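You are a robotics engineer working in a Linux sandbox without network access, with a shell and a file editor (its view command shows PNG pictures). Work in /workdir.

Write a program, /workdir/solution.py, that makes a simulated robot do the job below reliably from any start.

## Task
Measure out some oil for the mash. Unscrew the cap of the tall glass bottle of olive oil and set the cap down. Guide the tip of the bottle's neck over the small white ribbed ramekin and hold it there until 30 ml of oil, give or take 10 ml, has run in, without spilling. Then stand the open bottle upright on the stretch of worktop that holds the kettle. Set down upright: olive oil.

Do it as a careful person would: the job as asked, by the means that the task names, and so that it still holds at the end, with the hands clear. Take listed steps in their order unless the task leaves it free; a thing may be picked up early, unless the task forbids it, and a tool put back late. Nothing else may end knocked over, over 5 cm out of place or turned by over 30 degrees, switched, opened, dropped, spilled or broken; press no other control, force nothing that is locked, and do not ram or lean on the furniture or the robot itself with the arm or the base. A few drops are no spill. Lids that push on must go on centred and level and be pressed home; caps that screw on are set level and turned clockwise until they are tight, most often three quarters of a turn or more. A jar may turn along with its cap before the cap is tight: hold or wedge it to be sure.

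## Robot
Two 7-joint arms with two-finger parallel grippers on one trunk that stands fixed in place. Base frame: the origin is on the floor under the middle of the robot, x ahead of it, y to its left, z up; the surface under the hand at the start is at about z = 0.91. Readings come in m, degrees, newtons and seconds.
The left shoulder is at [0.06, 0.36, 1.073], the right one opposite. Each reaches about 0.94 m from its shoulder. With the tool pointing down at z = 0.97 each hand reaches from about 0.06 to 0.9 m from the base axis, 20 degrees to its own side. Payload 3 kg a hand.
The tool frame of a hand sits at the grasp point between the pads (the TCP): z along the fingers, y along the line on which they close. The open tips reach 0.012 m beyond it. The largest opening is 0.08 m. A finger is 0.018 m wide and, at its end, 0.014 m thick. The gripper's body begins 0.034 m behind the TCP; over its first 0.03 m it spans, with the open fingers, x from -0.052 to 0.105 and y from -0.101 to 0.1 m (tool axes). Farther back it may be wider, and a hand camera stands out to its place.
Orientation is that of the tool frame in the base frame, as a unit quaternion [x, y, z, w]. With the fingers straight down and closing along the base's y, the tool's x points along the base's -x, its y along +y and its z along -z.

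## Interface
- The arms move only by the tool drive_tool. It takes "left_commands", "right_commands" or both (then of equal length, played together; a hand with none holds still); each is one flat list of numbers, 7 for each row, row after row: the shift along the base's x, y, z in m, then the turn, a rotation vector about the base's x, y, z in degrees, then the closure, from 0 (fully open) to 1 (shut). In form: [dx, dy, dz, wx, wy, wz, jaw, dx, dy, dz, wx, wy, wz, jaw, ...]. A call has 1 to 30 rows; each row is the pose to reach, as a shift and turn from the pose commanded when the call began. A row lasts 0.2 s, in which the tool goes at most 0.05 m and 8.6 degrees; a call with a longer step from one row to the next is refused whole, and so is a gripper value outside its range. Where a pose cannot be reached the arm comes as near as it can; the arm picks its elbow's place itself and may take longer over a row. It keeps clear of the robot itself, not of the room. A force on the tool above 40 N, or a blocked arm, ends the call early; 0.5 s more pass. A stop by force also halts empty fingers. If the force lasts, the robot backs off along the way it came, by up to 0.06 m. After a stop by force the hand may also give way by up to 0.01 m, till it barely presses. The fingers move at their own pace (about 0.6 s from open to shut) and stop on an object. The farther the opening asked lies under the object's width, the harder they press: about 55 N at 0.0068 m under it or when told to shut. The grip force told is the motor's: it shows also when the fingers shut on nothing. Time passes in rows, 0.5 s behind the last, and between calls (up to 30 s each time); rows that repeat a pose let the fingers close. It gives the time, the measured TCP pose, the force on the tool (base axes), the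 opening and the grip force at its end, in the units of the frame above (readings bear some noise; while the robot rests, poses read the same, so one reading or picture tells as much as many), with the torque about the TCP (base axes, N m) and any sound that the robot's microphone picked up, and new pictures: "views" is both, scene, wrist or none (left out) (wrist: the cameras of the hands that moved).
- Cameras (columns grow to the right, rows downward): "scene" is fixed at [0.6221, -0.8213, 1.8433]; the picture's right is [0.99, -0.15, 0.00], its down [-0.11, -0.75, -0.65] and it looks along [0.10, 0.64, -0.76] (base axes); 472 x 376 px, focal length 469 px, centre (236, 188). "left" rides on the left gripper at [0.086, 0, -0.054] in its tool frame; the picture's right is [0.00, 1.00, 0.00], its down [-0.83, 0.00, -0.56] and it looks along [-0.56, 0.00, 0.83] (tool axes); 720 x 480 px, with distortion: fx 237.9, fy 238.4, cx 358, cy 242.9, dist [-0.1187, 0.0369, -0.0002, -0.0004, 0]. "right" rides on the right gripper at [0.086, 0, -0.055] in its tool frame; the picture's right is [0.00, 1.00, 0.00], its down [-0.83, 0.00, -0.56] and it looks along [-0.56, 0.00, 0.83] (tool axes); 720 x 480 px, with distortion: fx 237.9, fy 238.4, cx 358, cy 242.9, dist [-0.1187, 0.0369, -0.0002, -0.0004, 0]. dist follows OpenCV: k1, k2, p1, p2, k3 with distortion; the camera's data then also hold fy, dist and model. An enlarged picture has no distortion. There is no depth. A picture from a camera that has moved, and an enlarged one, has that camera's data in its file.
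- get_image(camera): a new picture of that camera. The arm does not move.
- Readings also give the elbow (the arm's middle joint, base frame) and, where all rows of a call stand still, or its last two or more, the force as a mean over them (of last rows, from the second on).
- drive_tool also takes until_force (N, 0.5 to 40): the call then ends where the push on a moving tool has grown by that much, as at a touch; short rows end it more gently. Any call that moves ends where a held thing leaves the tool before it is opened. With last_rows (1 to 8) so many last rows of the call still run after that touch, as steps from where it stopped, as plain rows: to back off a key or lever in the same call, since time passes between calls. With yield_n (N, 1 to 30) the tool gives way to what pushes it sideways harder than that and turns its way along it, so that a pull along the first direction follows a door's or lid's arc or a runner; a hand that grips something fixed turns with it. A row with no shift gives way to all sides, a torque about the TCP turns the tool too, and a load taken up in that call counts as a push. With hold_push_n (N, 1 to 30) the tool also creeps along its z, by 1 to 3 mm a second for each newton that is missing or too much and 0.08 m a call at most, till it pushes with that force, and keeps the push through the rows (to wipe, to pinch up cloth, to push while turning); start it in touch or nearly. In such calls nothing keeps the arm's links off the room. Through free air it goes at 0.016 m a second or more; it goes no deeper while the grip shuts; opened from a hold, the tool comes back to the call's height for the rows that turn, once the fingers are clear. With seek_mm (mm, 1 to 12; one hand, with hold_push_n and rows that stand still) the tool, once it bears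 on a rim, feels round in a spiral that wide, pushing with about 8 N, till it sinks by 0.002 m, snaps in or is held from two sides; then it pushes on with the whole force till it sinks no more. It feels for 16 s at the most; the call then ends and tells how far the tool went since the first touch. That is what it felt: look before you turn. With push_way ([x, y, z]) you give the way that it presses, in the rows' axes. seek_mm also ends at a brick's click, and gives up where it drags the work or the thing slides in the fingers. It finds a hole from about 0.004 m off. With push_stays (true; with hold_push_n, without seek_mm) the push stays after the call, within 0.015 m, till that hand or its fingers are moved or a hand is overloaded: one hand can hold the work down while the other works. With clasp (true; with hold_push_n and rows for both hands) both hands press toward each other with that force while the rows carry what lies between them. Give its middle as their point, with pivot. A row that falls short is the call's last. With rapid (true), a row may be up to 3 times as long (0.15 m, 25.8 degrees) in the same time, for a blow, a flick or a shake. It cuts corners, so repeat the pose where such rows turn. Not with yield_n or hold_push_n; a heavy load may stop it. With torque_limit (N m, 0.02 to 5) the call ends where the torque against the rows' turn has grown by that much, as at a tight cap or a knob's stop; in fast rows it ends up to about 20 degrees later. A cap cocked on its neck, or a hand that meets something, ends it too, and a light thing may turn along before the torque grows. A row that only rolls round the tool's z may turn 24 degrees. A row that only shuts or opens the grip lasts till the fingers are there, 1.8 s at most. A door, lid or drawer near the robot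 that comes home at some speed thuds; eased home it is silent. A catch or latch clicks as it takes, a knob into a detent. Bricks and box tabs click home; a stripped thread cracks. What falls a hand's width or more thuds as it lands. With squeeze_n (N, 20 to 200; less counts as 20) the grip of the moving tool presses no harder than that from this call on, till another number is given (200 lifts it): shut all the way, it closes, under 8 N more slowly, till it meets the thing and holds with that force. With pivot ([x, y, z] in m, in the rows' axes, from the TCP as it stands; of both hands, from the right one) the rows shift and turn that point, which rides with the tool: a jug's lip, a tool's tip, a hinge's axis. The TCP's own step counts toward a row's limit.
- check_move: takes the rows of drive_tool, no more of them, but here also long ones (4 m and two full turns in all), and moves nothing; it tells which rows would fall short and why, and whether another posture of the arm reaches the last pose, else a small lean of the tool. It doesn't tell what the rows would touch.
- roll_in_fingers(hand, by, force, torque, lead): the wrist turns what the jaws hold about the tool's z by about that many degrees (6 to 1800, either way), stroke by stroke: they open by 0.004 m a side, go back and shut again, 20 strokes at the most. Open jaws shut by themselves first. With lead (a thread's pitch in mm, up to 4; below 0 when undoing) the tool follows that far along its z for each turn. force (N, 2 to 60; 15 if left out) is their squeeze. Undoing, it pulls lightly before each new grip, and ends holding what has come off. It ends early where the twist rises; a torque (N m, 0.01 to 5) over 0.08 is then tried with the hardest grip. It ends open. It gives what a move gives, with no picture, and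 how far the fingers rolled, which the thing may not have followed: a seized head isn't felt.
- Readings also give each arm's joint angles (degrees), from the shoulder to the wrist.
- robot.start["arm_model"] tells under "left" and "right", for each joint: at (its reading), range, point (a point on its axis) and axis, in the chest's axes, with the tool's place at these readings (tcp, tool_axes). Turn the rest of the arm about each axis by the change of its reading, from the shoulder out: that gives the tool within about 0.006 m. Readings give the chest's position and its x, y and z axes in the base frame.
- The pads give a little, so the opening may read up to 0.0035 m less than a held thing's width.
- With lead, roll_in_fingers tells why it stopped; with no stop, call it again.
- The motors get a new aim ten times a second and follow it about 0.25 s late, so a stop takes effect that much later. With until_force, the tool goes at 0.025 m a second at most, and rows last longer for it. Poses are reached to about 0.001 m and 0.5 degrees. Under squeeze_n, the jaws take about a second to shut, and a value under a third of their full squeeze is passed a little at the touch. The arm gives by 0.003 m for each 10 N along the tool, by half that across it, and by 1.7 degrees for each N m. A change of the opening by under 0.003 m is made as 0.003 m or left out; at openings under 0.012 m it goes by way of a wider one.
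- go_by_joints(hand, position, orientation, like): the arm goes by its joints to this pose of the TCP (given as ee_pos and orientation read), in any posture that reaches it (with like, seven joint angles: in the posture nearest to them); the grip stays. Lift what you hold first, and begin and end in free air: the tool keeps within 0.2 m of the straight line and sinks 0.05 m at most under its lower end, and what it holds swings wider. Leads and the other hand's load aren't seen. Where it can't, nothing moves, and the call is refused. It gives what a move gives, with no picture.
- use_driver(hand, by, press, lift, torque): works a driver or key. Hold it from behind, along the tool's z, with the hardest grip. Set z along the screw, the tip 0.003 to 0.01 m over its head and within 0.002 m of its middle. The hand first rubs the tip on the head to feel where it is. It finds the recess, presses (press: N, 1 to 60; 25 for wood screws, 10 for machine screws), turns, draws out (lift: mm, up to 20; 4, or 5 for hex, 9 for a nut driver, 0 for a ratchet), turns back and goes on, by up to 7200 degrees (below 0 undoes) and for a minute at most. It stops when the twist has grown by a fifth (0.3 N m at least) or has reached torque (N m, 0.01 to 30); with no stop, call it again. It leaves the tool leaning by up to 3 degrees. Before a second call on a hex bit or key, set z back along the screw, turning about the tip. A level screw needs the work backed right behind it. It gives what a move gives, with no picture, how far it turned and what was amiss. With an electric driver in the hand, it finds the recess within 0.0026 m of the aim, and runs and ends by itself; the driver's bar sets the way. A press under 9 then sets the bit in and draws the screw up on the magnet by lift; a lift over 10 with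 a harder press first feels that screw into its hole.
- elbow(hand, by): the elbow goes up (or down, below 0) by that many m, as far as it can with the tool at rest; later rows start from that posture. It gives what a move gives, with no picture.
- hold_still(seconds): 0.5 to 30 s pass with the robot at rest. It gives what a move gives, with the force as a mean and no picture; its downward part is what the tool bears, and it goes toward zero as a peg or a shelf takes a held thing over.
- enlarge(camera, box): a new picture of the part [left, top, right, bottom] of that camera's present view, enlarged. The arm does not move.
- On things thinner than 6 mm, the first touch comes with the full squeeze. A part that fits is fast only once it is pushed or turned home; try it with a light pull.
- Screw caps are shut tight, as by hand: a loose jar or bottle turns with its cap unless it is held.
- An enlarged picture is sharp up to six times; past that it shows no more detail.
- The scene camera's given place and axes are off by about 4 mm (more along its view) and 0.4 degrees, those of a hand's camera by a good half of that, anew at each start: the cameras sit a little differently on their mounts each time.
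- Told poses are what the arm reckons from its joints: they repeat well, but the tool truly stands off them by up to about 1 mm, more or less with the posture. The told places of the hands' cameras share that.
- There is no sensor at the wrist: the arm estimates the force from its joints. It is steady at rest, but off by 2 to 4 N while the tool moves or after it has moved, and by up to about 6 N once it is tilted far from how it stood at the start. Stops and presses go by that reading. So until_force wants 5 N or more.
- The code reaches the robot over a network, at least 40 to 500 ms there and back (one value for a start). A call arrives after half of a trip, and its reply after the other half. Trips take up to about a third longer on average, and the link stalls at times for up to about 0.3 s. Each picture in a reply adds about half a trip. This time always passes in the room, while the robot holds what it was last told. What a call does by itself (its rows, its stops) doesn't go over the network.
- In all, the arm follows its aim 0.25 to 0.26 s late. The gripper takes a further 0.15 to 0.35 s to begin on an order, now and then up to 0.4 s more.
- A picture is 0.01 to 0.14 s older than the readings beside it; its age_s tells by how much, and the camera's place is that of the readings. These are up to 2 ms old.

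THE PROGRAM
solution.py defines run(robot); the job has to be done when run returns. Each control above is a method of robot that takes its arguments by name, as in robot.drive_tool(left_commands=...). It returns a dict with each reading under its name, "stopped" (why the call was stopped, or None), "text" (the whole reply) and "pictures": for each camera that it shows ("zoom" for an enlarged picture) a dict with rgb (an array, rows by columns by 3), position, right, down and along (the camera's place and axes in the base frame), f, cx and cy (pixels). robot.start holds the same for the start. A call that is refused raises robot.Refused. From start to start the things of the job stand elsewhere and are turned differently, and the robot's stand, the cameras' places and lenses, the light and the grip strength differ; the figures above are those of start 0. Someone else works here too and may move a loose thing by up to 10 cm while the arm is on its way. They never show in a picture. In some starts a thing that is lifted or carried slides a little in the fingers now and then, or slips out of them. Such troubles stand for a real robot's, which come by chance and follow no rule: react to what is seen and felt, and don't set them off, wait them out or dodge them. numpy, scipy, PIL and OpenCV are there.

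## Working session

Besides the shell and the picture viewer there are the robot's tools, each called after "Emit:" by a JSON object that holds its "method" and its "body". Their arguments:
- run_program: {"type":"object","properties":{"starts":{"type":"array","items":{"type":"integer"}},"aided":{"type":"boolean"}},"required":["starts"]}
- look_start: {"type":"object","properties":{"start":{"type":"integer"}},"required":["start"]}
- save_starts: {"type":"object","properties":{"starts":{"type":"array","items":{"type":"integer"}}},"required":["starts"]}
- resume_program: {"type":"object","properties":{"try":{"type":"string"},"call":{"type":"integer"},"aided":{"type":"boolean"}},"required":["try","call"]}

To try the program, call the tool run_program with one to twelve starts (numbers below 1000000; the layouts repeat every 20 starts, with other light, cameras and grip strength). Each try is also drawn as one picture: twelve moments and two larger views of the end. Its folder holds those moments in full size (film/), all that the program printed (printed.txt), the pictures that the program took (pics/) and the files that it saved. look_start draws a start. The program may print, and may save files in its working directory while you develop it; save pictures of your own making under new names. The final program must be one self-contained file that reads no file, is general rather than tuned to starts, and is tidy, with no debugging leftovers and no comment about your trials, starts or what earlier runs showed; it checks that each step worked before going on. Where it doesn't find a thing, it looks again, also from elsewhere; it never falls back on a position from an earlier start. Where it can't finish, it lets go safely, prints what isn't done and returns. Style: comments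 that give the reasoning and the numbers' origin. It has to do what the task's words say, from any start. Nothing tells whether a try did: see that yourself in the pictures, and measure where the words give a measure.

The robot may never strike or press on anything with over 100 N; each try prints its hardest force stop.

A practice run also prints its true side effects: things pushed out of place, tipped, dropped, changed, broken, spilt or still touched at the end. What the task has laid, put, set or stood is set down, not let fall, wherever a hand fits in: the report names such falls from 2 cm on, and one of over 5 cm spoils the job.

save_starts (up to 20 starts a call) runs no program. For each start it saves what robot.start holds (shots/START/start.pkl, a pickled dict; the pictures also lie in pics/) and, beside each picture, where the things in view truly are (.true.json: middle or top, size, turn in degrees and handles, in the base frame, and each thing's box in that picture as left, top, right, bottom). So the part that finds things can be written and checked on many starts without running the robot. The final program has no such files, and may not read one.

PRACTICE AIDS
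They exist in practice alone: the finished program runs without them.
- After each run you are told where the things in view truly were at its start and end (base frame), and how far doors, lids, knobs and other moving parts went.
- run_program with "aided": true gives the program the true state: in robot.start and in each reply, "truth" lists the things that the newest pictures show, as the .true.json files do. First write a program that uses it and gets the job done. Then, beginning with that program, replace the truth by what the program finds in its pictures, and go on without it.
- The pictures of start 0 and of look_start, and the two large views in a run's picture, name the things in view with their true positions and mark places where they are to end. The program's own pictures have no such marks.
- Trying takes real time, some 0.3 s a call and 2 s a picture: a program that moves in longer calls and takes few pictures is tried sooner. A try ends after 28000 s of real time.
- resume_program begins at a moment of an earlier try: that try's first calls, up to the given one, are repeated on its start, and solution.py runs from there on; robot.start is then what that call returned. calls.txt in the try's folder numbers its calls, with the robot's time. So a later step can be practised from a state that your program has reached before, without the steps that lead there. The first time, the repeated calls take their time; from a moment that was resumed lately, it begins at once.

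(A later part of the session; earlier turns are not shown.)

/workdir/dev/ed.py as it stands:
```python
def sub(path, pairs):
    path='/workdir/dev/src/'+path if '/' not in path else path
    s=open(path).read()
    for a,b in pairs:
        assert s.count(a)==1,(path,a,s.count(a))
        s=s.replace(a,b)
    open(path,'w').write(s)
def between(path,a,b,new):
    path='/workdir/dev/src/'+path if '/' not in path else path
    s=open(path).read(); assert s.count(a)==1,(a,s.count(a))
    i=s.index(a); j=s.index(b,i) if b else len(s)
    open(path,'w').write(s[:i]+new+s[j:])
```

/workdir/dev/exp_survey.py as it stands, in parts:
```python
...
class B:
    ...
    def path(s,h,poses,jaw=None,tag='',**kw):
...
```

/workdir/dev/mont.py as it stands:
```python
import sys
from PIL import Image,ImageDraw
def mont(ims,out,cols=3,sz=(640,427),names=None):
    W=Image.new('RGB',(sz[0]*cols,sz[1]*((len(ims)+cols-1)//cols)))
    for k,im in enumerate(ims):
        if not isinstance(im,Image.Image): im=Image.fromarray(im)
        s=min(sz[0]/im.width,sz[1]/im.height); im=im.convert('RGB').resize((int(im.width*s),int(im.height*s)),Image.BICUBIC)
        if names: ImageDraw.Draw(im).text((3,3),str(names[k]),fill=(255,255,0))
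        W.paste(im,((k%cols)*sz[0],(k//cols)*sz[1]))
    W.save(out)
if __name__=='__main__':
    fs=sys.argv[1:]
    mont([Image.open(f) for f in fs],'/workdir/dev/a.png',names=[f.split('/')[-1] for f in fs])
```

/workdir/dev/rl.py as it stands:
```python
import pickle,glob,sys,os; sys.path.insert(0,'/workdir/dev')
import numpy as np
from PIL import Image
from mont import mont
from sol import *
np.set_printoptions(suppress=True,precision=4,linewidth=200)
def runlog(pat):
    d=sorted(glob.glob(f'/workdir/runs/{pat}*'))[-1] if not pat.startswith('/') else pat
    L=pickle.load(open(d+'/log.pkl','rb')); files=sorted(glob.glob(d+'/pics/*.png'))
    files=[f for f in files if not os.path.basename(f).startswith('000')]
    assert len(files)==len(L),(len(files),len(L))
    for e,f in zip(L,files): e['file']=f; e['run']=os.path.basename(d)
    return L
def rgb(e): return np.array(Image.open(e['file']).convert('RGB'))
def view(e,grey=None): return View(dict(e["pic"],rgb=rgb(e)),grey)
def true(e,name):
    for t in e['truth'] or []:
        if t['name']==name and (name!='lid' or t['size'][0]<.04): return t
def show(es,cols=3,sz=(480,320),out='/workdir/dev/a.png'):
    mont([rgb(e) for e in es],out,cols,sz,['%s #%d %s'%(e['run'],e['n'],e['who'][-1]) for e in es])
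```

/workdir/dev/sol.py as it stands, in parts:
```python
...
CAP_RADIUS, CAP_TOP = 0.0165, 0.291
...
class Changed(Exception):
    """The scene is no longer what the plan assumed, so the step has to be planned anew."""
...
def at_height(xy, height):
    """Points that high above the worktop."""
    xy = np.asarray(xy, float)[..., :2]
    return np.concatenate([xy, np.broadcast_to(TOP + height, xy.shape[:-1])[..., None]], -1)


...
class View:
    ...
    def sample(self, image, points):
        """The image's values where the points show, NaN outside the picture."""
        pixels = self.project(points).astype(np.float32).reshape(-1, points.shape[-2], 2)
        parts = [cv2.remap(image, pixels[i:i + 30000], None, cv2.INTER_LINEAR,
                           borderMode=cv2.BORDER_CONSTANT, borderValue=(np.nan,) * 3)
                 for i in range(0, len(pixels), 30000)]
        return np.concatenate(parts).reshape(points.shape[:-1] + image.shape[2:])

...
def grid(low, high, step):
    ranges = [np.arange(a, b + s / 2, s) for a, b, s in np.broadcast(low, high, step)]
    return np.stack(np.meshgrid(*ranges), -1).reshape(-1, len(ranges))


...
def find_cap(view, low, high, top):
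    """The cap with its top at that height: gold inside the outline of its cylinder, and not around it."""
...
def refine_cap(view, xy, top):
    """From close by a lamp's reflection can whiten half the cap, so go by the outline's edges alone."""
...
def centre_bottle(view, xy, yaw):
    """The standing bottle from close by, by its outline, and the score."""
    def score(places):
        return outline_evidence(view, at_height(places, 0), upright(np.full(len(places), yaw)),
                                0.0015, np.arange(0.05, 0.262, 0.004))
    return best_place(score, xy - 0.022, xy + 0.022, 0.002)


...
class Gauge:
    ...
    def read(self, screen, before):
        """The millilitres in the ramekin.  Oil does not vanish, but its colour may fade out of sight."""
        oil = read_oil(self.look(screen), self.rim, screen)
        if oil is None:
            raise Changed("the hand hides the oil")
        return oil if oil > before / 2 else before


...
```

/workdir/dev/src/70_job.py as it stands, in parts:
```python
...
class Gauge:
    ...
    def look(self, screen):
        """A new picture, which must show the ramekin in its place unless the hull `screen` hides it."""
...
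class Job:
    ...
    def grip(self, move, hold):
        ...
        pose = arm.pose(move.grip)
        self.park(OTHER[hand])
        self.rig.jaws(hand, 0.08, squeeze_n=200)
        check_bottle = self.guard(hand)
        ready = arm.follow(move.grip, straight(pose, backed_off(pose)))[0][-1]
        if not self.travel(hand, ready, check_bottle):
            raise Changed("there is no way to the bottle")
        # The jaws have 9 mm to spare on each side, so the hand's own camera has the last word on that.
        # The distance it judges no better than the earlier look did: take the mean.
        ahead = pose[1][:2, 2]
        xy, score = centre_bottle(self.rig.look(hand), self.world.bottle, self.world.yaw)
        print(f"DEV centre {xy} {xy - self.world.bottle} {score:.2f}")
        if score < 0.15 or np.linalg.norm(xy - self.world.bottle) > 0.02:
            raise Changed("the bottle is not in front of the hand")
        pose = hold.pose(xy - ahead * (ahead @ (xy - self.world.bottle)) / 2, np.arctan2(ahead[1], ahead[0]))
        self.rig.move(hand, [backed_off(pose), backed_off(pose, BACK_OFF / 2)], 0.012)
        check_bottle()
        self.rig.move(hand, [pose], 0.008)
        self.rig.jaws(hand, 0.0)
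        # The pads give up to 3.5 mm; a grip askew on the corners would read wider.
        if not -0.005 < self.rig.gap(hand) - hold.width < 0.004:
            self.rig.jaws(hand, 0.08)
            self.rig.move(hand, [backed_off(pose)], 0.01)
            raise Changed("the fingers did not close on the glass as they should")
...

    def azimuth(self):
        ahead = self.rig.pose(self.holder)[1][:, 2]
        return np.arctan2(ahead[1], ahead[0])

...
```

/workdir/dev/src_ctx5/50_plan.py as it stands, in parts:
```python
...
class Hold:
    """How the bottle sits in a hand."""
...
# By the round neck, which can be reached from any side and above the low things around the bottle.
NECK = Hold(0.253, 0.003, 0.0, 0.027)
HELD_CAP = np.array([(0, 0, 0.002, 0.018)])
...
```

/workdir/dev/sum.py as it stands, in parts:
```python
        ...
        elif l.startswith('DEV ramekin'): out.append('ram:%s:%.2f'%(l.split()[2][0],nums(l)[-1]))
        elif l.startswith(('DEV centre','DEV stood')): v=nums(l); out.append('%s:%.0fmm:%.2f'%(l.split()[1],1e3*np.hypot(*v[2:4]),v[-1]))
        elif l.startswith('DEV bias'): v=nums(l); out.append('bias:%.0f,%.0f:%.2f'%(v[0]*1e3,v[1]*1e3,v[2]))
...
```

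```bash
cd /workdir; python3 dev/sum.py 028 | cut -c1-420
```

```text
== 028_start13 cpu 5.0 conf 0.91 bot:r:0.58 ram:r:0.90 centre:14mm:0.35 stood:7mm:0.37 
  #38 ANEW: the bottle now stands where there is room to work. bot:r:0.15 bot:l:0.88 ram:r:0.90 centre:4mm:0.61 bias:6,-0:0.37 cap:0.56 cap:0.87 cap:0.70 gauge:0.75/0.82 stood:3mm:0.64 
  #216 Done: 34 ml of oil are in the ramekin, and the open bottle stands on the worktop.
  hold h 0.120..0.121 pitch -1..1 score>=0.37  oil |94.0° 8 13 17 22 26 28 33 =33.6
== 028_start15 cpu 2.1 conf 0.84 bot:r:0.60 ram:r:0.36 ram:l:0.89 centre:9mm:0.62 bias:6,-5:0.40 cap:0.49 cap:0.66 cap:0.67 gauge:0.79/0.94 stood:6mm:0.55 
  #197 Done: 29 ml of oil are in the ramekin, and the open bottle stands on the worktop.
  hold h 0.119..0.122 pitch 0..1 score>=0.36  oil |95.2° 4 10 13 18 22 24 27 29 =29.2
== 028_start16 cpu 4.6 conf 0.78 bot:r:0.39 bot:l:0.46 ram:r:0.91 centre:23mm:0.19 
  #21 ANEW: the bottle is not in front of the hand. bot:l:0.49 ram:l:0.90 centre:11mm:0.21 stood:2mm:0.20 
  #52 ANEW: the bottle now stands where there is room to work. bot:r:0.13 bot:l:0.84 ram:r:0.91 centre:8mm:0.67 bias:-1,2:0.47 cap:0.71 cap:0.88 cap:0.69 gauge:0.90/0.59 stood:3mm:0.68 
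  #256 Done: 27 ml of oil are in the ramekin, and the open bottle stands on the worktop.
  hold h 0.119..0.122 pitch -1..-0 score>=0.40  oil |94.0° 4 10 13 13 17 18 22 22 23 26 26 27 =26.9
== 028_start17 cpu 4.6 conf 0.86 bot:r:1.01 ram:r:0.87 centre:12mm:0.22 stood:3mm:0.29 
  #37 ANEW: the bottle now stands where there is room to work. bot:r:0.33 bot:l:0.38 bot:s:0.45 ram:r:0.88 centre:2mm:0.51 bias:4,3:0.46 cap:0.54 cap:0.78 cap:0.68 gauge:0.93/0.85 stood:2mm:0.53 
  #225 Done: 29 ml of oil are in the ramekin, and the open bottle stands on the worktop.
  hold h 0.119..0.121 pitch -0..0 score>=0.40  oil |94.6° 2 8 13 19 25 25 29 =28.7
== 028_start18 cpu 13.1 conf 0.87 bot:r:0.46 ram:r:0.88 centre:2mm:0.34 stood:1mm:0.28 
  #35 ANEW: the bottle now stands where there is room to work. bot:r:0.16 bot:l:0.90 ram:r:0.87 centre:6mm:0.65 bias:3,-0:0.45 cap:0.63 cap:0.90 cap:0.67 gauge:0.85/0.95 stood:3mm:0.54 
  #231 Done: 28 ml of oil are in the ramekin, and the open bottle stands on the worktop.
  hold h 0.120..0.123 pitch -1..2 score>=0.19  oil |94.6° 2 9 13 17 19 24 25 26 26 =27.8
== 028_start19 cpu 3.9 conf 0.31 bot:r:0.82 ram:r:0.91 centre:8mm:0.26 stood:4mm:0.30 
  #36 ANEW: the bottle now stands where there is room to work. bot:r:0.32 bot:l:0.94 ram:r:0.90 centre:10mm:0.51 bias:1,1:0.47 cap:0.71 cap:0.74 cap:0.61 gauge:0.95/0.97 stood:1mm:0.56 
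  #230 Done: 31 ml of oil are in the ramekin, and the open bottle stands on the worktop.
  hold h 0.120..0.122 pitch -1..0 score>=0.30  oil |95.2° 4 10 13 16 18 20 21 21 |95.8° 22 26 29 =30.9
```

```bash
cd /workdir; cat > dev/tc.py <<'E'
import sys,re; sys.path.insert(0,'/workdir/dev')
from rl import *
def greys(L):
    yw=true(L[0],'right kitchen unit worktop')['top'][1]; P=at_height(grid([.5,yw-.24],[1.08,yw+.25],.01),0)
    return {e['camera']:np.nanmedian(view(e).sample(view(e).log,P),0) for e in L[:2]}
ims=[]
for d in sorted(glob.glob('/workdir/runs/02[4-9]*')):
    L=runlog(d); G=greys(L); log=open(d+'/log.txt').read().split('\n')
    for e in L:
        if e['kind']!='zoom' and e['who'][-1] in('grip','put_down') and e['state'][e['camera']+'_finger_gap']>.075:
            h=e['camera']; st=e['state']; p=np.array(st[h+'_ee_pos']); R=Rotation.from_quat(st[h+'_orientation']).as_matrix()
            if p[2]<1.1: continue
            t=true(e,'olive oil bottle'); xy=np.array(t['centre'][:2]); M=np.array([R[:2,2],R[:2,1]])
            i=[k for k,l in enumerate(log) if l.startswith('#%d '%e['n'])][0]; l=[x for x in log[i:i+6] if x.startswith(('DEV centre','DEV stood'))][0]
            v=[float(x) for x in re.findall(r'-?\d+\.?\d*',l)]; c=np.array(v[:2]); w=c-v[2:4]
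            V=view(e,G[h]); s,sc=find_cap(V,w-.025,w+.025,CAP_TOP); r,rs=refine_cap(V,s,CAP_TOP)
            f=lambda a:'%3.0f,%3.0f'%tuple(M@(a-xy)*1e3)
            print(e['run'],e['who'][-1][:4],'world',f(w),'| outline',f(c),v[4],'| cap',f(s),'%.2f'%sc,'| refined',f(r),'%.2f'%rs); ims.append(e)
show(ims[-6:],3,(480,320))
E
python3 dev/tc.py
```

```text
024_start0 grip world  -3, -2 | outline   9,  1 0.2 | cap   2,  0 0.81 | refined   3,  1 0.82
024_start0 put_ world   5,  2 | outline   8,  1 0.25 | cap   2, -0 0.85 | refined  -0,  2 0.67
025_start2 grip world   1,  2 | outline   5, -2 0.43 | cap  -4, -2 0.78 | refined  -3, -1 0.75
025_start2 put_ world   3,  0 | outline   2, -1 0.31 | cap  -3, -2 0.83 | refined   1, -2 0.69
025_start4 grip world  -0,  0 | outline   4, -1 0.25 | cap -11,  2 0.68 | refined -11,  3 0.73
025_start4 put_ world   1, -1 | outline  -1, -1 0.28 | cap -10, -2 0.67 | refined -11,  1 0.77
025_start6 grip world   4, -0 | outline   4,  1 0.42 | cap   4,  1 0.82 | refined   8,  0 0.53
025_start6 put_ world   4,  1 | outline   4,  1 0.41 | cap   3, -1 0.83 | refined   7,  0 0.67
026_start4 grip world  -0,  0 | outline  13,  0 0.2 | cap  -1,  1 0.75 | refined  -2,  2 0.81
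026_start4 put_ world   6, -0 | outline   7,  1 0.28 | cap  -0, -1 0.82 | refined  -0, -0 0.81
027_start13 grip world  -2, 11 | outline  -1, -3 0.32 | cap  -5, -4 0.76 | refined  -4, -1 0.80
027_start13 put_ world  -2, -3 | outline   1, -4 0.34 | cap  -4, -4 0.79 | refined  -4, -4 0.82
028_start13 grip world  -9,  6 | outline   2, -3 0.35 | cap   1, -4 0.79 | refined   8, -4 0.68
028_start13 put_ world  -3, -1 | outline   3, -3 0.37 | cap   3, -3 0.86 | refined   9, -2 0.80
028_start16 grip world  -3, -5 | outline  21, -3 0.19 | cap  -5,  1 0.71 | refined  -5,  0 0.75
028_start16 grip world  -3, -5 | outline   6,  1 0.21 | cap  -6,  1 0.72 | refined  -6, -1 0.71
028_start16 put_ world   2, -0 | outline   5, -0 0.2 | cap  -7,  2 0.71 | refined  -7,  1 0.66
028_start17 grip world  -1,  6 | outline  10,  0 0.22 | cap  -4, -1 0.66 | refined  -7,  2 0.76
028_start17 put_ world   4, -0 | outline   7,  1 0.29 | cap  -6, -2 0.70 | refined  -7, -1 0.72
028_start18 grip world   2,  2 | outline   4,  2 0.34 | cap  -2,  1 0.83 | refined  -1,  2 0.78
028_start18 put_ world   2,  1 | outline   1,  1 0.28 | cap  -2,  2 0.83 | refined  -1,  1 0.62
028_start19 grip world  -1,  2 | outline   7,  3 0.26 | cap  -3,  2 0.76 | refined  -2,  2 0.79
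028_start19 put_ world   3,  1 | outline   6,  3 0.3 | cap  -2,  4 0.78 | refined  -2,  3 0.76
```

View /workdir/dev/a.png

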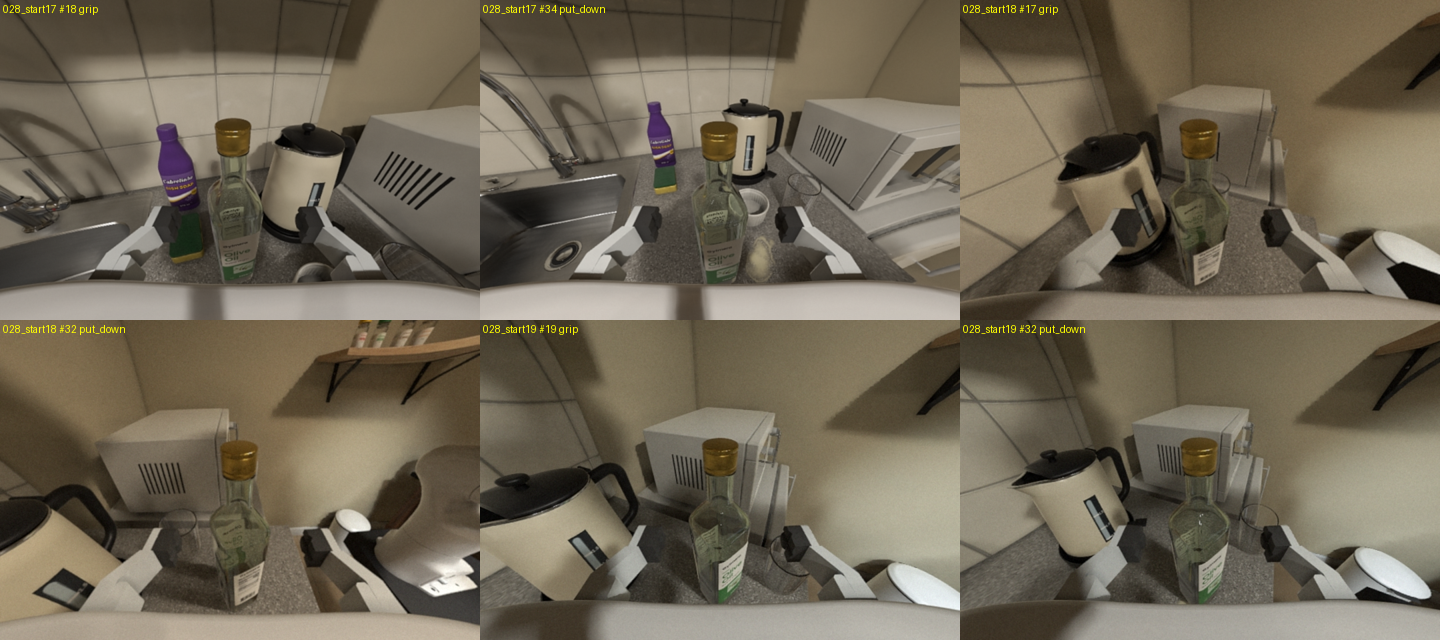

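```bash
cd /workdir; cat > /tmp/e.py <<'E'
import sys; sys.path.insert(0,'dev')
from ed import *
J='70_job.py'
sub('50_plan.py',[('NECK = Hold(0.253, 0.003, 0.0, 0.027)','NECK = Hold(0.253, 0.0, 0.0, 0.027)')])
sub(J,[('''        # The distance it judges no better than the earlier look did: take the mean.
        ahead = pose[1][:2, 2]
        xy, score = centre_bottle(self.rig.look(hand), self.world.bottle, self.world.yaw)
        print(f"DEV centre {xy} {xy - self.world.bottle} {score:.2f}")
        if score < 0.15 or np.linalg.norm(xy - self.world.bottle) > 0.02:
            raise Changed("the bottle is not in front of the hand")
        pose = hold.pose(xy - ahead * (ahead @ (xy - self.world.bottle)) / 2, np.arctan2(ahead[1], ahead[0]))
''','''        pose = hold.pose(self.bottle_ahead(hand, hold), np.arctan2(pose[1][1, 2], pose[1][0, 2]))
'''),
('''    def azimuth(self):
''','''    def bottle_ahead(self, hand, hold):
        """The place of the bottle that should stand before the open fingers, by this hand's camera."""
        view, known, ahead = self.rig.look(hand), self.world.bottle, self.rig.pose(hand)[1][:2, 2]
        if hold is NECK and not self.unscrewed:     # from that high the glass's outline is faint
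            (xy, score), least = find_cap(view, known - 0.022, known + 0.022, CAP_TOP), 0.35
        else:
            (xy, score), least = centre_bottle(view, known, self.world.yaw), 0.15
        print(f"DEV centre {xy} {xy - known} {score:.2f}")
        if score < least or np.linalg.norm(xy - known) > 0.022:
            raise Changed("the bottle does not stand in front of the hand")
        # The distance it judges no better than it was known before: take the mean.
        return xy - ahead * (ahead @ (xy - known)) / 2

    def azimuth(self):
'''),
('''        xy, score = centre_bottle(self.rig.look(hand), self.world.bottle, self.world.yaw)
        print(f"DEV stood {xy} {xy - self.world.bottle} {score:.2f}")
        if score < 0.15:
            raise Changed("the bottle does not stand where it was let go")
        self.world, self.stood = replace(self.world, bottle=(xy + self.world.bottle) / 2), self.poured
''','''        self.world, self.stood = replace(self.world, bottle=self.bottle_ahead(hand, hold)), self.poured
''')])
E
python3 /tmp/e.py; sh dev/build.sh; sed -i "s/out.append('%s:%.0fmm:%.2f'%(l.split()\[1\]/out.append('%s:%.0fmm:%.2f'%('c'/" dev/sum.py
```

```text
(no output)
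```

Emit:
{"method": "run_program", "body": {"starts": [20,21,22,23,24,25,26,27,28,29], "aided": true}}

```text
start 20: the program ran to its end; ended at 360 s after 322 calls; force stops 0; side effects: none; picture: runs/029_start20/film.png
truly, at the start (base frame, m): olive oil bottle middle [0.734, -0.205, 1.054], turned -47.0 degrees; ramekin middle [0.737, 0.039, 0.933], turned 50.0 degrees; right kitchen unit worktop top [0.788, -0.149, 0.91], turned -90.0 degrees; lid middle [0.734, -0.205, 1.191], turned -47.0 degrees
truly, at the end (base frame, m): olive oil bottle middle [0.697, -0.114, 1.054], turned -102.0 degrees; ramekin middle [0.737, 0.039, 0.933], turned 50.0 degrees; right kitchen unit worktop top [0.788, -0.149, 0.91], turned -90.0 degrees
truly, parts that move: kettle lid turns from 0 (shut) to 82 (open) degrees: -0 at the start, -0 to -0 on the way, -0 at the end; kettle switch turns from 0 (shut) to 14 (open) degrees: 0 at the start, 0 to 0 on the way, 0 at the end; microwave door turns from 0 (shut) to 100 (open) degrees: 0 at the start, 0 to 0 on the way, 0 at the end; kitchen unit cupboard drawer slides from 0 (shut) to 475 (open) mm: 0 at the start, 0 to 0 on the way, 0 at the end; tap spout turns from 0 (shut) to 60 (open) degrees: 0 at the start, 0 to 0 on the way, 0 at the end
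Planning anew: the bottle now stands where there is room to work.
Planning anew: the bottle now stands where there is room to work.
Planning anew: the bottle slid in the fingers.
Done: 29 ml of oil are in the ramekin, and the open bottle stands on the worktop.

start 21: the program ran to its end; ended at 223 s after 176 calls; force stops 0; side effects: none; picture: runs/029_start21/film.png
truly, at the start (base frame, m): olive oil bottle middle [0.605, -0.04, 1.054], turned -72.0 degrees; ramekin middle [0.696, -0.24, 0.933], turned -104.0 degrees; right kitchen unit worktop top [0.788, -0.199, 0.91], turned -90.0 degrees; lid middle [0.605, -0.04, 1.191], turned -72.0 degrees
truly, at the end (base frame, m): olive oil bottle middle [0.638, -0.1, 1.054], turned -67.0 degrees; ramekin middle [0.696, -0.24, 0.933], turned -104.0 degrees; right kitchen unit worktop top [0.788, -0.199, 0.91], turned -90.0 degrees
truly, parts that move: kitchen unit cupboard drawer slides from 0 (shut) to 475 (open) mm: 0 at the start, 0 to 0 on the way, 0 at the end; kettle switch turns from 0 (shut) to 14 (open) degrees: 0 at the start, 0 to 0 on the way, 0 at the end; kettle lid turns from 0 (shut) to 82 (open) degrees: -0 at the start, -0 to -0 on the way, -0 at the end; microwave door turns from 0 (shut) to 100 (open) degrees: 0 at the start, 0 to 0 on the way, 0 at the end
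Done: 29 ml of oil are in the ramekin, and the open bottle stands on the worktop.

start 22: the program ran to its end; ended at 282 s after 225 calls; force stops 0; side effects: none; picture: runs/029_start22/film.png
truly, at the start (base frame, m): olive oil bottle middle [0.738, -0.226, 1.054], turned 132.0 degrees; ramekin middle [0.581, -0.098, 0.933], turned -29.0 degrees; right kitchen unit worktop top [0.788, -0.199, 0.91], turned -90.0 degrees; lid middle [0.738, -0.226, 1.191], turned 132.0 degrees
truly, at the end (base frame, m): olive oil bottle middle [0.636, -0.225, 1.054], turned -175.0 degrees; ramekin middle [0.581, -0.098, 0.933], turned -29.0 degrees; right kitchen unit worktop top [0.788, -0.199, 0.91], turned -90.0 degrees
truly, parts that move: kettle lid turns from 0 (shut) to 82 (open) degrees: -0 at the start, -0 to -0 on the way, -0 at the end; kettle switch turns from 0 (shut) to 14 (open) degrees: 0 at the start, 0 to 0 on the way, 0 at the end; kitchen unit cupboard drawer slides from 0 (shut) to 475 (open) mm: 0 at the start, 0 to 0 on the way, 0 at the end; tap spout turns from 0 (shut) to 60 (open) degrees: 0 at the start, 0 to 0 on the way, 0 at the end; third wall cupboard cupboard door turns from 0 (shut) to 94 (open) degrees: 0 at the start, 0 to 0 on the way, 0 at the end
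Planning anew: the bottle now stands where there is room to work.
Done: 30 ml of oil are in the ramekin, and the open bottle stands on the worktop.

start 23: the program ran to its end; ended at 250 s after 191 calls; force stops 0; side effects: none; picture: runs/029_start23/film.png
truly, at the start (base frame, m): olive oil bottle middle [0.579, 0.043, 1.054], turned 38.0 degrees; ramekin middle [0.754, -0.005, 0.933], turned -149.0 degrees; right kitchen unit worktop top [0.788, -0.149, 0.91], turned -90.0 degrees; lid middle [0.579, 0.043, 1.191], turned 38.0 degrees
truly, at the end (base frame, m): olive oil bottle middle [0.611, 0.045, 1.054], turned 72.0 degrees; ramekin middle [0.754, -0.005, 0.933], turned -149.0 degrees; right kitchen unit worktop top [0.788, -0.149, 0.91], turned -90.0 degrees
truly, parts that move: kitchen unit cupboard drawer slides from 0 (shut) to 475 (open) mm: 0 at the start, 0 to 0 on the way, 0 at the end; kettle switch turns from 0 (shut) to 14 (open) degrees: 0 at the start, 0 to 0 on the way, 0 at the end; kettle lid turns from 0 (shut) to 82 (open) degrees: -0 at the start, -0 to -0 on the way, -0 at the end
Done: 29 ml of oil are in the ramekin, and the open bottle stands on the worktop.

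start 24: the program ran to its end; ended at 301 s after 229 calls; force stops 0; side effects: none; picture: runs/029_start24/film.png
truly, at the start (base frame, m): olive oil bottle middle [0.721, -0.234, 1.054], turned 134.0 degrees; ramekin middle [0.602, -0.127, 0.933], turned 160.0 degrees; right kitchen unit worktop top [0.788, -0.099, 0.91], turned -90.0 degrees; lid middle [0.721, -0.234, 1.191], turned 134.0 degrees
truly, at the end (base frame, m): olive oil bottle middle [0.543, 0.01, 1.054], turned 115.0 degrees; ramekin middle [0.602, -0.127, 0.933], turned 160.0 degrees; right kitchen unit worktop top [0.788, -0.099, 0.91], turned -90.0 degrees
truly, parts that move: kettle lid turns from 0 (shut) to 82 (open) degrees: -0 at the start, -0 to -0 on the way, -0 at the end; kettle switch turns from 0 (shut) to 14 (open) degrees: 0 at the start, 0 to 0 on the way, 0 at the end; kitchen unit cupboard drawer slides from 0 (shut) to 475 (open) mm: 0 at the start, 0 to 0 on the way, 0 at the end; third wall cupboard cupboard door turns from 0 (shut) to 94 (open) degrees: 0 at the start, 0 to 0 on the way, 0 at the end; microwave door turns from 0 (shut) to 100 (open) degrees: 0 at the start, 0 to 0 on the way, 0 at the end; microwave turntable turns from 0 (shut) to 90 (open) degrees: 0 at the start, 0 to 0 on the way, 0 at the end
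Planning anew: the bottle now stands where there is room to work.
Done: 30 ml of oil are in the ramekin, and the open bottle stands on the worktop.

start 25: the program ran to its end; ended at 256 s after 187 calls; force stops 0; side effects: none; picture: runs/029_start25/film.png
truly, at the start (base frame, m): olive oil bottle middle [0.642, -0.133, 1.054], turned -73.0 degrees; ramekin middle [0.765, 0.094, 0.933], turned -39.0 degrees; right kitchen unit worktop top [0.788, -0.099, 0.91], turned -90.0 degrees; lid middle [0.642, -0.133, 1.191], turned -73.0 degrees
truly, at the end (base frame, m): olive oil bottle middle [0.736, -0.058, 1.054], turned -102.0 degrees; ramekin middle [0.765, 0.094, 0.933], turned -39.0 degrees; right kitchen unit worktop top [0.788, -0.099, 0.91], turned -90.0 degrees
truly, parts that move: tap spout turns from 0 (shut) to 60 (open) degrees: 0 at the start, 0 to 0 on the way, 0 at the end; kettle switch turns from 0 (shut) to 14 (open) degrees: 0 at the start, 0 to 0 on the way, 0 at the end; kettle lid turns from 0 (shut) to 82 (open) degrees: -0 at the start, -0 to -0 on the way, -0 at the end; kitchen unit cupboard drawer slides from 0 (shut) to 475 (open) mm: 0 at the start, 0 to 0 on the way, 0 at the end
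Done: 29 ml of oil are in the ramekin, and the open bottle stands on the worktop.

start 26: the program did not end by itself; ended at 47 s after 39 calls; force stops 0; side effects: none; picture: runs/029_start26/film.png
truly, at the start (base frame, m): olive oil bottle middle [0.668, -0.253, 1.054], turned -98.0 degrees; ramekin middle [0.566, 0.074, 0.933], turned -145.0 degrees; right kitchen unit worktop top [0.788, -0.149, 0.91], turned -90.0 degrees; lid middle [0.668, -0.253, 1.191], turned -98.0 degrees
truly, at the end (base frame, m): olive oil bottle middle [0.609, -0.217, 1.054], turned -105.0 degrees; ramekin middle [0.566, 0.074, 0.933], turned -145.0 degrees; right kitchen unit worktop top [0.788, -0.149, 0.91], turned -90.0 degrees; lid middle [0.609, -0.217, 1.191], turned -105.0 degrees
truly, parts that move: kettle switch turns from 0 (shut) to 14 (open) degrees: 0 at the start, 0 to 0 on the way, 0 at the end; kettle lid turns from 0 (shut) to 82 (open) degrees: -0 at the start, -0 to -0 on the way, -0 at the end; kitchen unit cupboard drawer slides from 0 (shut) to 475 (open) mm: 0 at the start, 0 to 0 on the way, 0 at the end

start 27: the program ran to its end; ended at 291 s after 240 calls; force stops 0; side effects: none; picture: runs/029_start27/film.png
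truly, at the start (base frame, m): olive oil bottle middle [0.664, -0.147, 1.054], turned 60.0 degrees; ramekin middle [0.532, -0.103, 0.933], turned -163.0 degrees; right kitchen unit worktop top [0.788, -0.149, 0.91], turned -90.0 degrees; lid middle [0.664, -0.147, 1.191], turned 60.0 degrees
truly, at the end (base frame, m): olive oil bottle middle [0.683, -0.088, 1.054], turned 96.0 degrees; ramekin middle [0.532, -0.103, 0.933], turned -163.0 degrees; right kitchen unit worktop top [0.788, -0.149, 0.91], turned -90.0 degrees
truly, parts that move: kettle lid turns from 0 (shut) to 82 (open) degrees: -0 at the start, -0 to -0 on the way, -0 at the end; kettle switch turns from 0 (shut) to 14 (open) degrees: 0 at the start, 0 to 0 on the way, 0 at the end; kitchen unit cupboard drawer slides from 0 (shut) to 475 (open) mm: 0 at the start, 0 to 0 on the way, 0 at the end; right wall cupboard cupboard door turns from 0 (shut) to 94 (open) degrees: 0 at the start, 0 to 0 on the way, 0 at the end; microwave door turns from 0 (shut) to 100 (open) degrees: 0 at the start, 0 to 0 on the way, 0 at the end; tap spout turns from 0 (shut) to 60 (open) degrees: 0 at the start, 0 to 0 on the way, 0 at the end
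Planning anew: the bottle now stands where there is room to work.
Done: 28 ml of oil are in the ramekin, and the open bottle stands on the worktop.

start 28: the program ran to its end; ended at 248 s after 205 calls; force stops 0; side effects: none; picture: runs/029_start28/film.png
truly, at the start (base frame, m): olive oil bottle middle [0.503, -0.121, 1.054], turned 95.0 degrees; ramekin middle [0.69, 0.055, 0.933], turned -31.0 degrees; right kitchen unit worktop top [0.788, -0.149, 0.91], turned -90.0 degrees; lid middle [0.503, -0.121, 1.191], turned 95.0 degrees
truly, at the end (base frame, m): olive oil bottle middle [0.659, -0.094, 1.054], turned 79.0 degrees; ramekin middle [0.69, 0.055, 0.933], turned -31.0 degrees; right kitchen unit worktop top [0.788, -0.149, 0.91], turned -90.0 degrees
truly, parts that move: kitchen unit cupboard drawer slides from 0 (shut) to 475 (open) mm: 0 at the start, 0 to 0 on the way, 0 at the end; kettle switch turns from 0 (shut) to 14 (open) degrees: 0 at the start, 0 to 0 on the way, 0 at the end; kettle lid turns from 0 (shut) to 82 (open) degrees: -0 at the start, -0 to -0 on the way, -0 at the end; microwave door turns from 0 (shut) to 100 (open) degrees: 0 at the start, 0 to 0 on the way, 0 at the end; microwave turntable turns from 0 (shut) to 90 (open) degrees: 0 at the start, 0 to 0 on the way, 0 at the end; tap spout turns from 0 (shut) to 60 (open) degrees: 0 at the start, 0 to 0 on the way, 0 at the end
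Done: 28 ml of oil are in the ramekin, and the open bottle stands on the worktop.

start 29: the program did not end by itself; ended at 7 s after 9 calls; force stops 0; side effects: none; picture: runs/029_start29/film.png
truly, at the start (base frame, m): olive oil bottle middle [0.632, 0.14, 1.054], turned 78.0 degrees; ramekin middle [0.527, -0.144, 0.933], turned -84.0 degrees; right kitchen unit worktop top [0.788, -0.099, 0.91], turned -90.0 degrees; lid middle [0.632, 0.14, 1.191], turned 78.0 degrees
truly, at the end (base frame, m): olive oil bottle middle [0.632, 0.14, 1.054], turned 78.0 degrees; ramekin middle [0.527, -0.144, 0.933], turned -84.0 degrees; right kitchen unit worktop top [0.788, -0.099, 0.91], turned -90.0 degrees; lid middle [0.632, 0.14, 1.191], turned 78.0 degrees
```

```bash
cd /workdir; python3 dev/sum.py 029 | grep -v "Done:" | cut -c1-420
```

```text
== 029_start20 cpu 10.8 conf 0.47 bot:r:0.81 ram:r:0.90 c:13mm:0.63 c:4mm:0.66 
  #38 ANEW: the bottle now stands where there is room to work. bot:r:0.71 ram:r:0.65 c:17mm:0.63 c:9mm:0.62 
  #71 ANEW: the bottle now stands where there is room to work. bot:r:0.70 ram:r:0.46 ram:l:0.88 c:16mm:0.56 bias:0,8:0.50 cap:0.54 cap:0.86 cap:0.70 gauge:0.86/0.97 
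  #129 ANEW: the bottle slid in the fingers. ram:r:0.86 c:6mm:0.61 c:3mm:0.56 bias:0,3:0.50 gauge:0.86/0.89 c:2mm:0.53 
  hold h 0.119..0.148 pitch -1..0 score>=0.31  oil |95.2° 2 8 12 16 19 23 24 26 29 =28.7
== 029_start21 cpu 6.7 conf 0.93 bot:r:0.80 ram:r:0.91 c:2mm:0.54 bias:4,2:0.50 cap:0.56 cap:0.88 cap:0.74 gauge:0.89/0.93 c:0mm:0.56 
  hold h 0.119..0.121 pitch -1..0 score>=0.43  oil |93.4° 3 10 13 16 19 23 25 26 28 29 =28.7
== 029_start22 cpu 4.4 conf 0.86 bot:r:0.90 ram:r:0.92 c:11mm:0.79 c:4mm:0.84 
  #36 ANEW: the bottle now stands where there is room to work. bot:r:0.16 bot:l:0.68 ram:r:0.91 c:11mm:0.62 bias:-0,3:0.54 cap:0.70 cap:0.89 cap:0.70 gauge:0.93/0.97 c:5mm:0.67 
  hold h 0.120..0.121 pitch -1..0 score>=0.37  oil |94.0° 3 9 11 13 17 19 22 24 24 |94.6° 25 29 =30.0
== 029_start23 cpu 6.2 conf 0.91 bot:r:0.22 bot:l:0.59 ram:r:0.89 c:6mm:0.67 bias:3,2:0.51 cap:0.42 cap:0.73 cap:0.61 gauge:0.93/0.89 c:3mm:0.69 
  hold h 0.119..0.121 pitch -1..0 score>=0.43  oil |95.2° 6 12 18 21 25 27 29 =29.2
== 029_start24 cpu 4.9 conf 0.89 bot:r:0.85 ram:r:0.91 c:11mm:0.76 c:3mm:0.79 
  #42 ANEW: the bottle now stands where there is room to work. bot:r:0.87 ram:r:0.91 c:6mm:0.61 bias:2,2:0.51 cap:0.49 cap:0.91 cap:0.85 gauge:0.69/0.69 c:5mm:0.71 
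  hold h 0.119..0.121 pitch -0..0 score>=0.41  oil |95.2° 3 7 12 20 22 25 28 29 =29.6
== 029_start25 cpu 3.0 conf 0.78 bot:r:0.84 ram:r:0.89 c:4mm:0.34 bias:8,-2:0.42 cap:0.49 cap:0.75 cap:0.70 gauge:0.86/1.00 c:3mm:0.40 
  hold h 0.118..0.121 pitch -1..-0 score>=0.28  oil |94.0° 6 13 16 18 22 24 27 29 =29.2
== 029_start26 cpu 0 conf 0 
== 029_start27 cpu 3.9 conf 0.83 bot:r:0.33 bot:l:0.90 ram:r:0.93 c:3mm:0.82 c:5mm:0.81 
  #40 ANEW: the bottle now stands where there is room to work. bot:r:0.53 ram:r:0.93 c:2mm:0.74 bias:1,-1:0.53 cap:0.53 cap:0.88 cap:0.63 gauge:0.90/0.76 c:0mm:0.78 
  hold h 0.119..0.129 pitch -2..0 score>=0.42  oil |95.2° 3 10 13 15 20 22 24 26 27 29 28 =28.3
== 029_start28 cpu 7.0 conf 0.78 bot:r:0.14 bot:l:0.21 bot:s:0.23 bot:r:0.31 bot:l:0.83 ram:r:0.56 c:8mm:0.52 bias:2,-2:0.51 cap:0.50 cap:0.78 cap:0.59 gauge:0.88/0.82 c:2mm:0.58 
  hold h 0.119..0.126 pitch -0..1 score>=0.41  oil |94.0° 6 11 13 18 22 23 26 29 =28.3
== 029_start29 cpu 0 conf 0 
```

```bash
cd /workdir; for s in 26 29; do ls -la runs/029_start$s | head -12; cat runs/029_start$s/printed.txt | tail -5; tail -3 runs/029_start$s/calls.txt; done; free -m; cat /sys/fs/cgroup/memory.max /sys/fs/cgroup/memory.peak 2>/dev/null; cat /sys/fs/cgroup/memory.events; dmesg 2>/dev/null | tail -3; df -h /workdir | tail -1
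```

```text
total 1328
drwxr-xr-x  4 agent agent    4096 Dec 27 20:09 .
drwxr-xr-x 80 agent agent    4096 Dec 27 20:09 ..
-rw-r--r--  1 agent agent     764 Jan  1  1970 calls.txt
drwxr-xr-x  2 agent agent    4096 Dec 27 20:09 film
-rw-r--r--  1 agent agent 1233552 Jan  1  1970 film.png
-rw-r--r--  1 agent agent       0 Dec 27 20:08 log.txt
drwxr-xr-x  2 agent agent    4096 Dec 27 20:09 pics
-rw-r--r--  1 agent agent       0 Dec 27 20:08 printed.txt
-rw-r--r--  1 agent agent  101449 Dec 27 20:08 solution.py
37 46.7 s enlarge
38 46.9 s enlarge
39 47.2 s enlarge
total 1032
drwxr-xr-x  4 agent agent   4096 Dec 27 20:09 .
drwxr-xr-x 80 agent agent   4096 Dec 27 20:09 ..
-rw-r--r--  1 agent agent    147 Jan  1  1970 calls.txt
drwxr-xr-x  2 agent agent   4096 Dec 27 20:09 film
-rw-r--r--  1 agent agent 932344 Jan  1  1970 film.png
-rw-r--r--  1 agent agent      0 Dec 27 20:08 log.txt
drwxr-xr-x  2 agent agent   4096 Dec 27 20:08 pics
-rw-r--r--  1 agent agent      0 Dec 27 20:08 printed.txt
-rw-r--r--  1 agent agent 101449 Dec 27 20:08 solution.py
7 5.2 s enlarge
8 5.6 s enlarge
9 6.5 s enlarge
               total        used        free      shared  buff/cache   available
Mem:            3984         357        3303          13         548        3627
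Swap:              0           0           0
/dev/vda        252G  4.1G   78G   6% /cat: /sys/fs/cgroup/memory.events: No such file or directory
```

```bash
cd /workdir; ls; ls dev dev/src; wc -l dev/src/*.py; free -m
```

```text
dev
pics
runs
shots
solution.py
start0
dev:
a.png
b.png
build.sh
common.py
e1.py
e2.py
e3.py
e4.py
e5.py
ed.py
exp_base.py
exp_survey.py
gb.py
kin.py
lay.py
m_left0.png
m_left1.png
m_left2.png
m_left3.png
m_right0.png
m_right1.png
m_right2.png
m_right3.png
m_scene0.png
m_scene1.png
mont.py
ov.py
plot.py
rl.py
shim.py
sol.py
src
src_ctx4
src_ctx5
study.py
sum.py
t2.py
t3.py
tc.py
tg.py
tp.py
tr.py
ts.py
tv.py

dev/src:
00_head.py
10_geom.py
20_arm.py
30_world.py
40_vision.py
50_plan.py
60_rig.py
70_job.py
   47 dev/src/00_head.py
   59 dev/src/10_geom.py
  113 dev/src/20_arm.py
   77 dev/src/30_world.py
  379 dev/src/40_vision.py
  449 dev/src/50_plan.py
  114 dev/src/60_rig.py
  606 dev/src/70_job.py
 1844 total
               total        used        free      shared  buff/cache   available
Mem:            3984         360        3309          13         538        3624
Swap:              0           0           0
```

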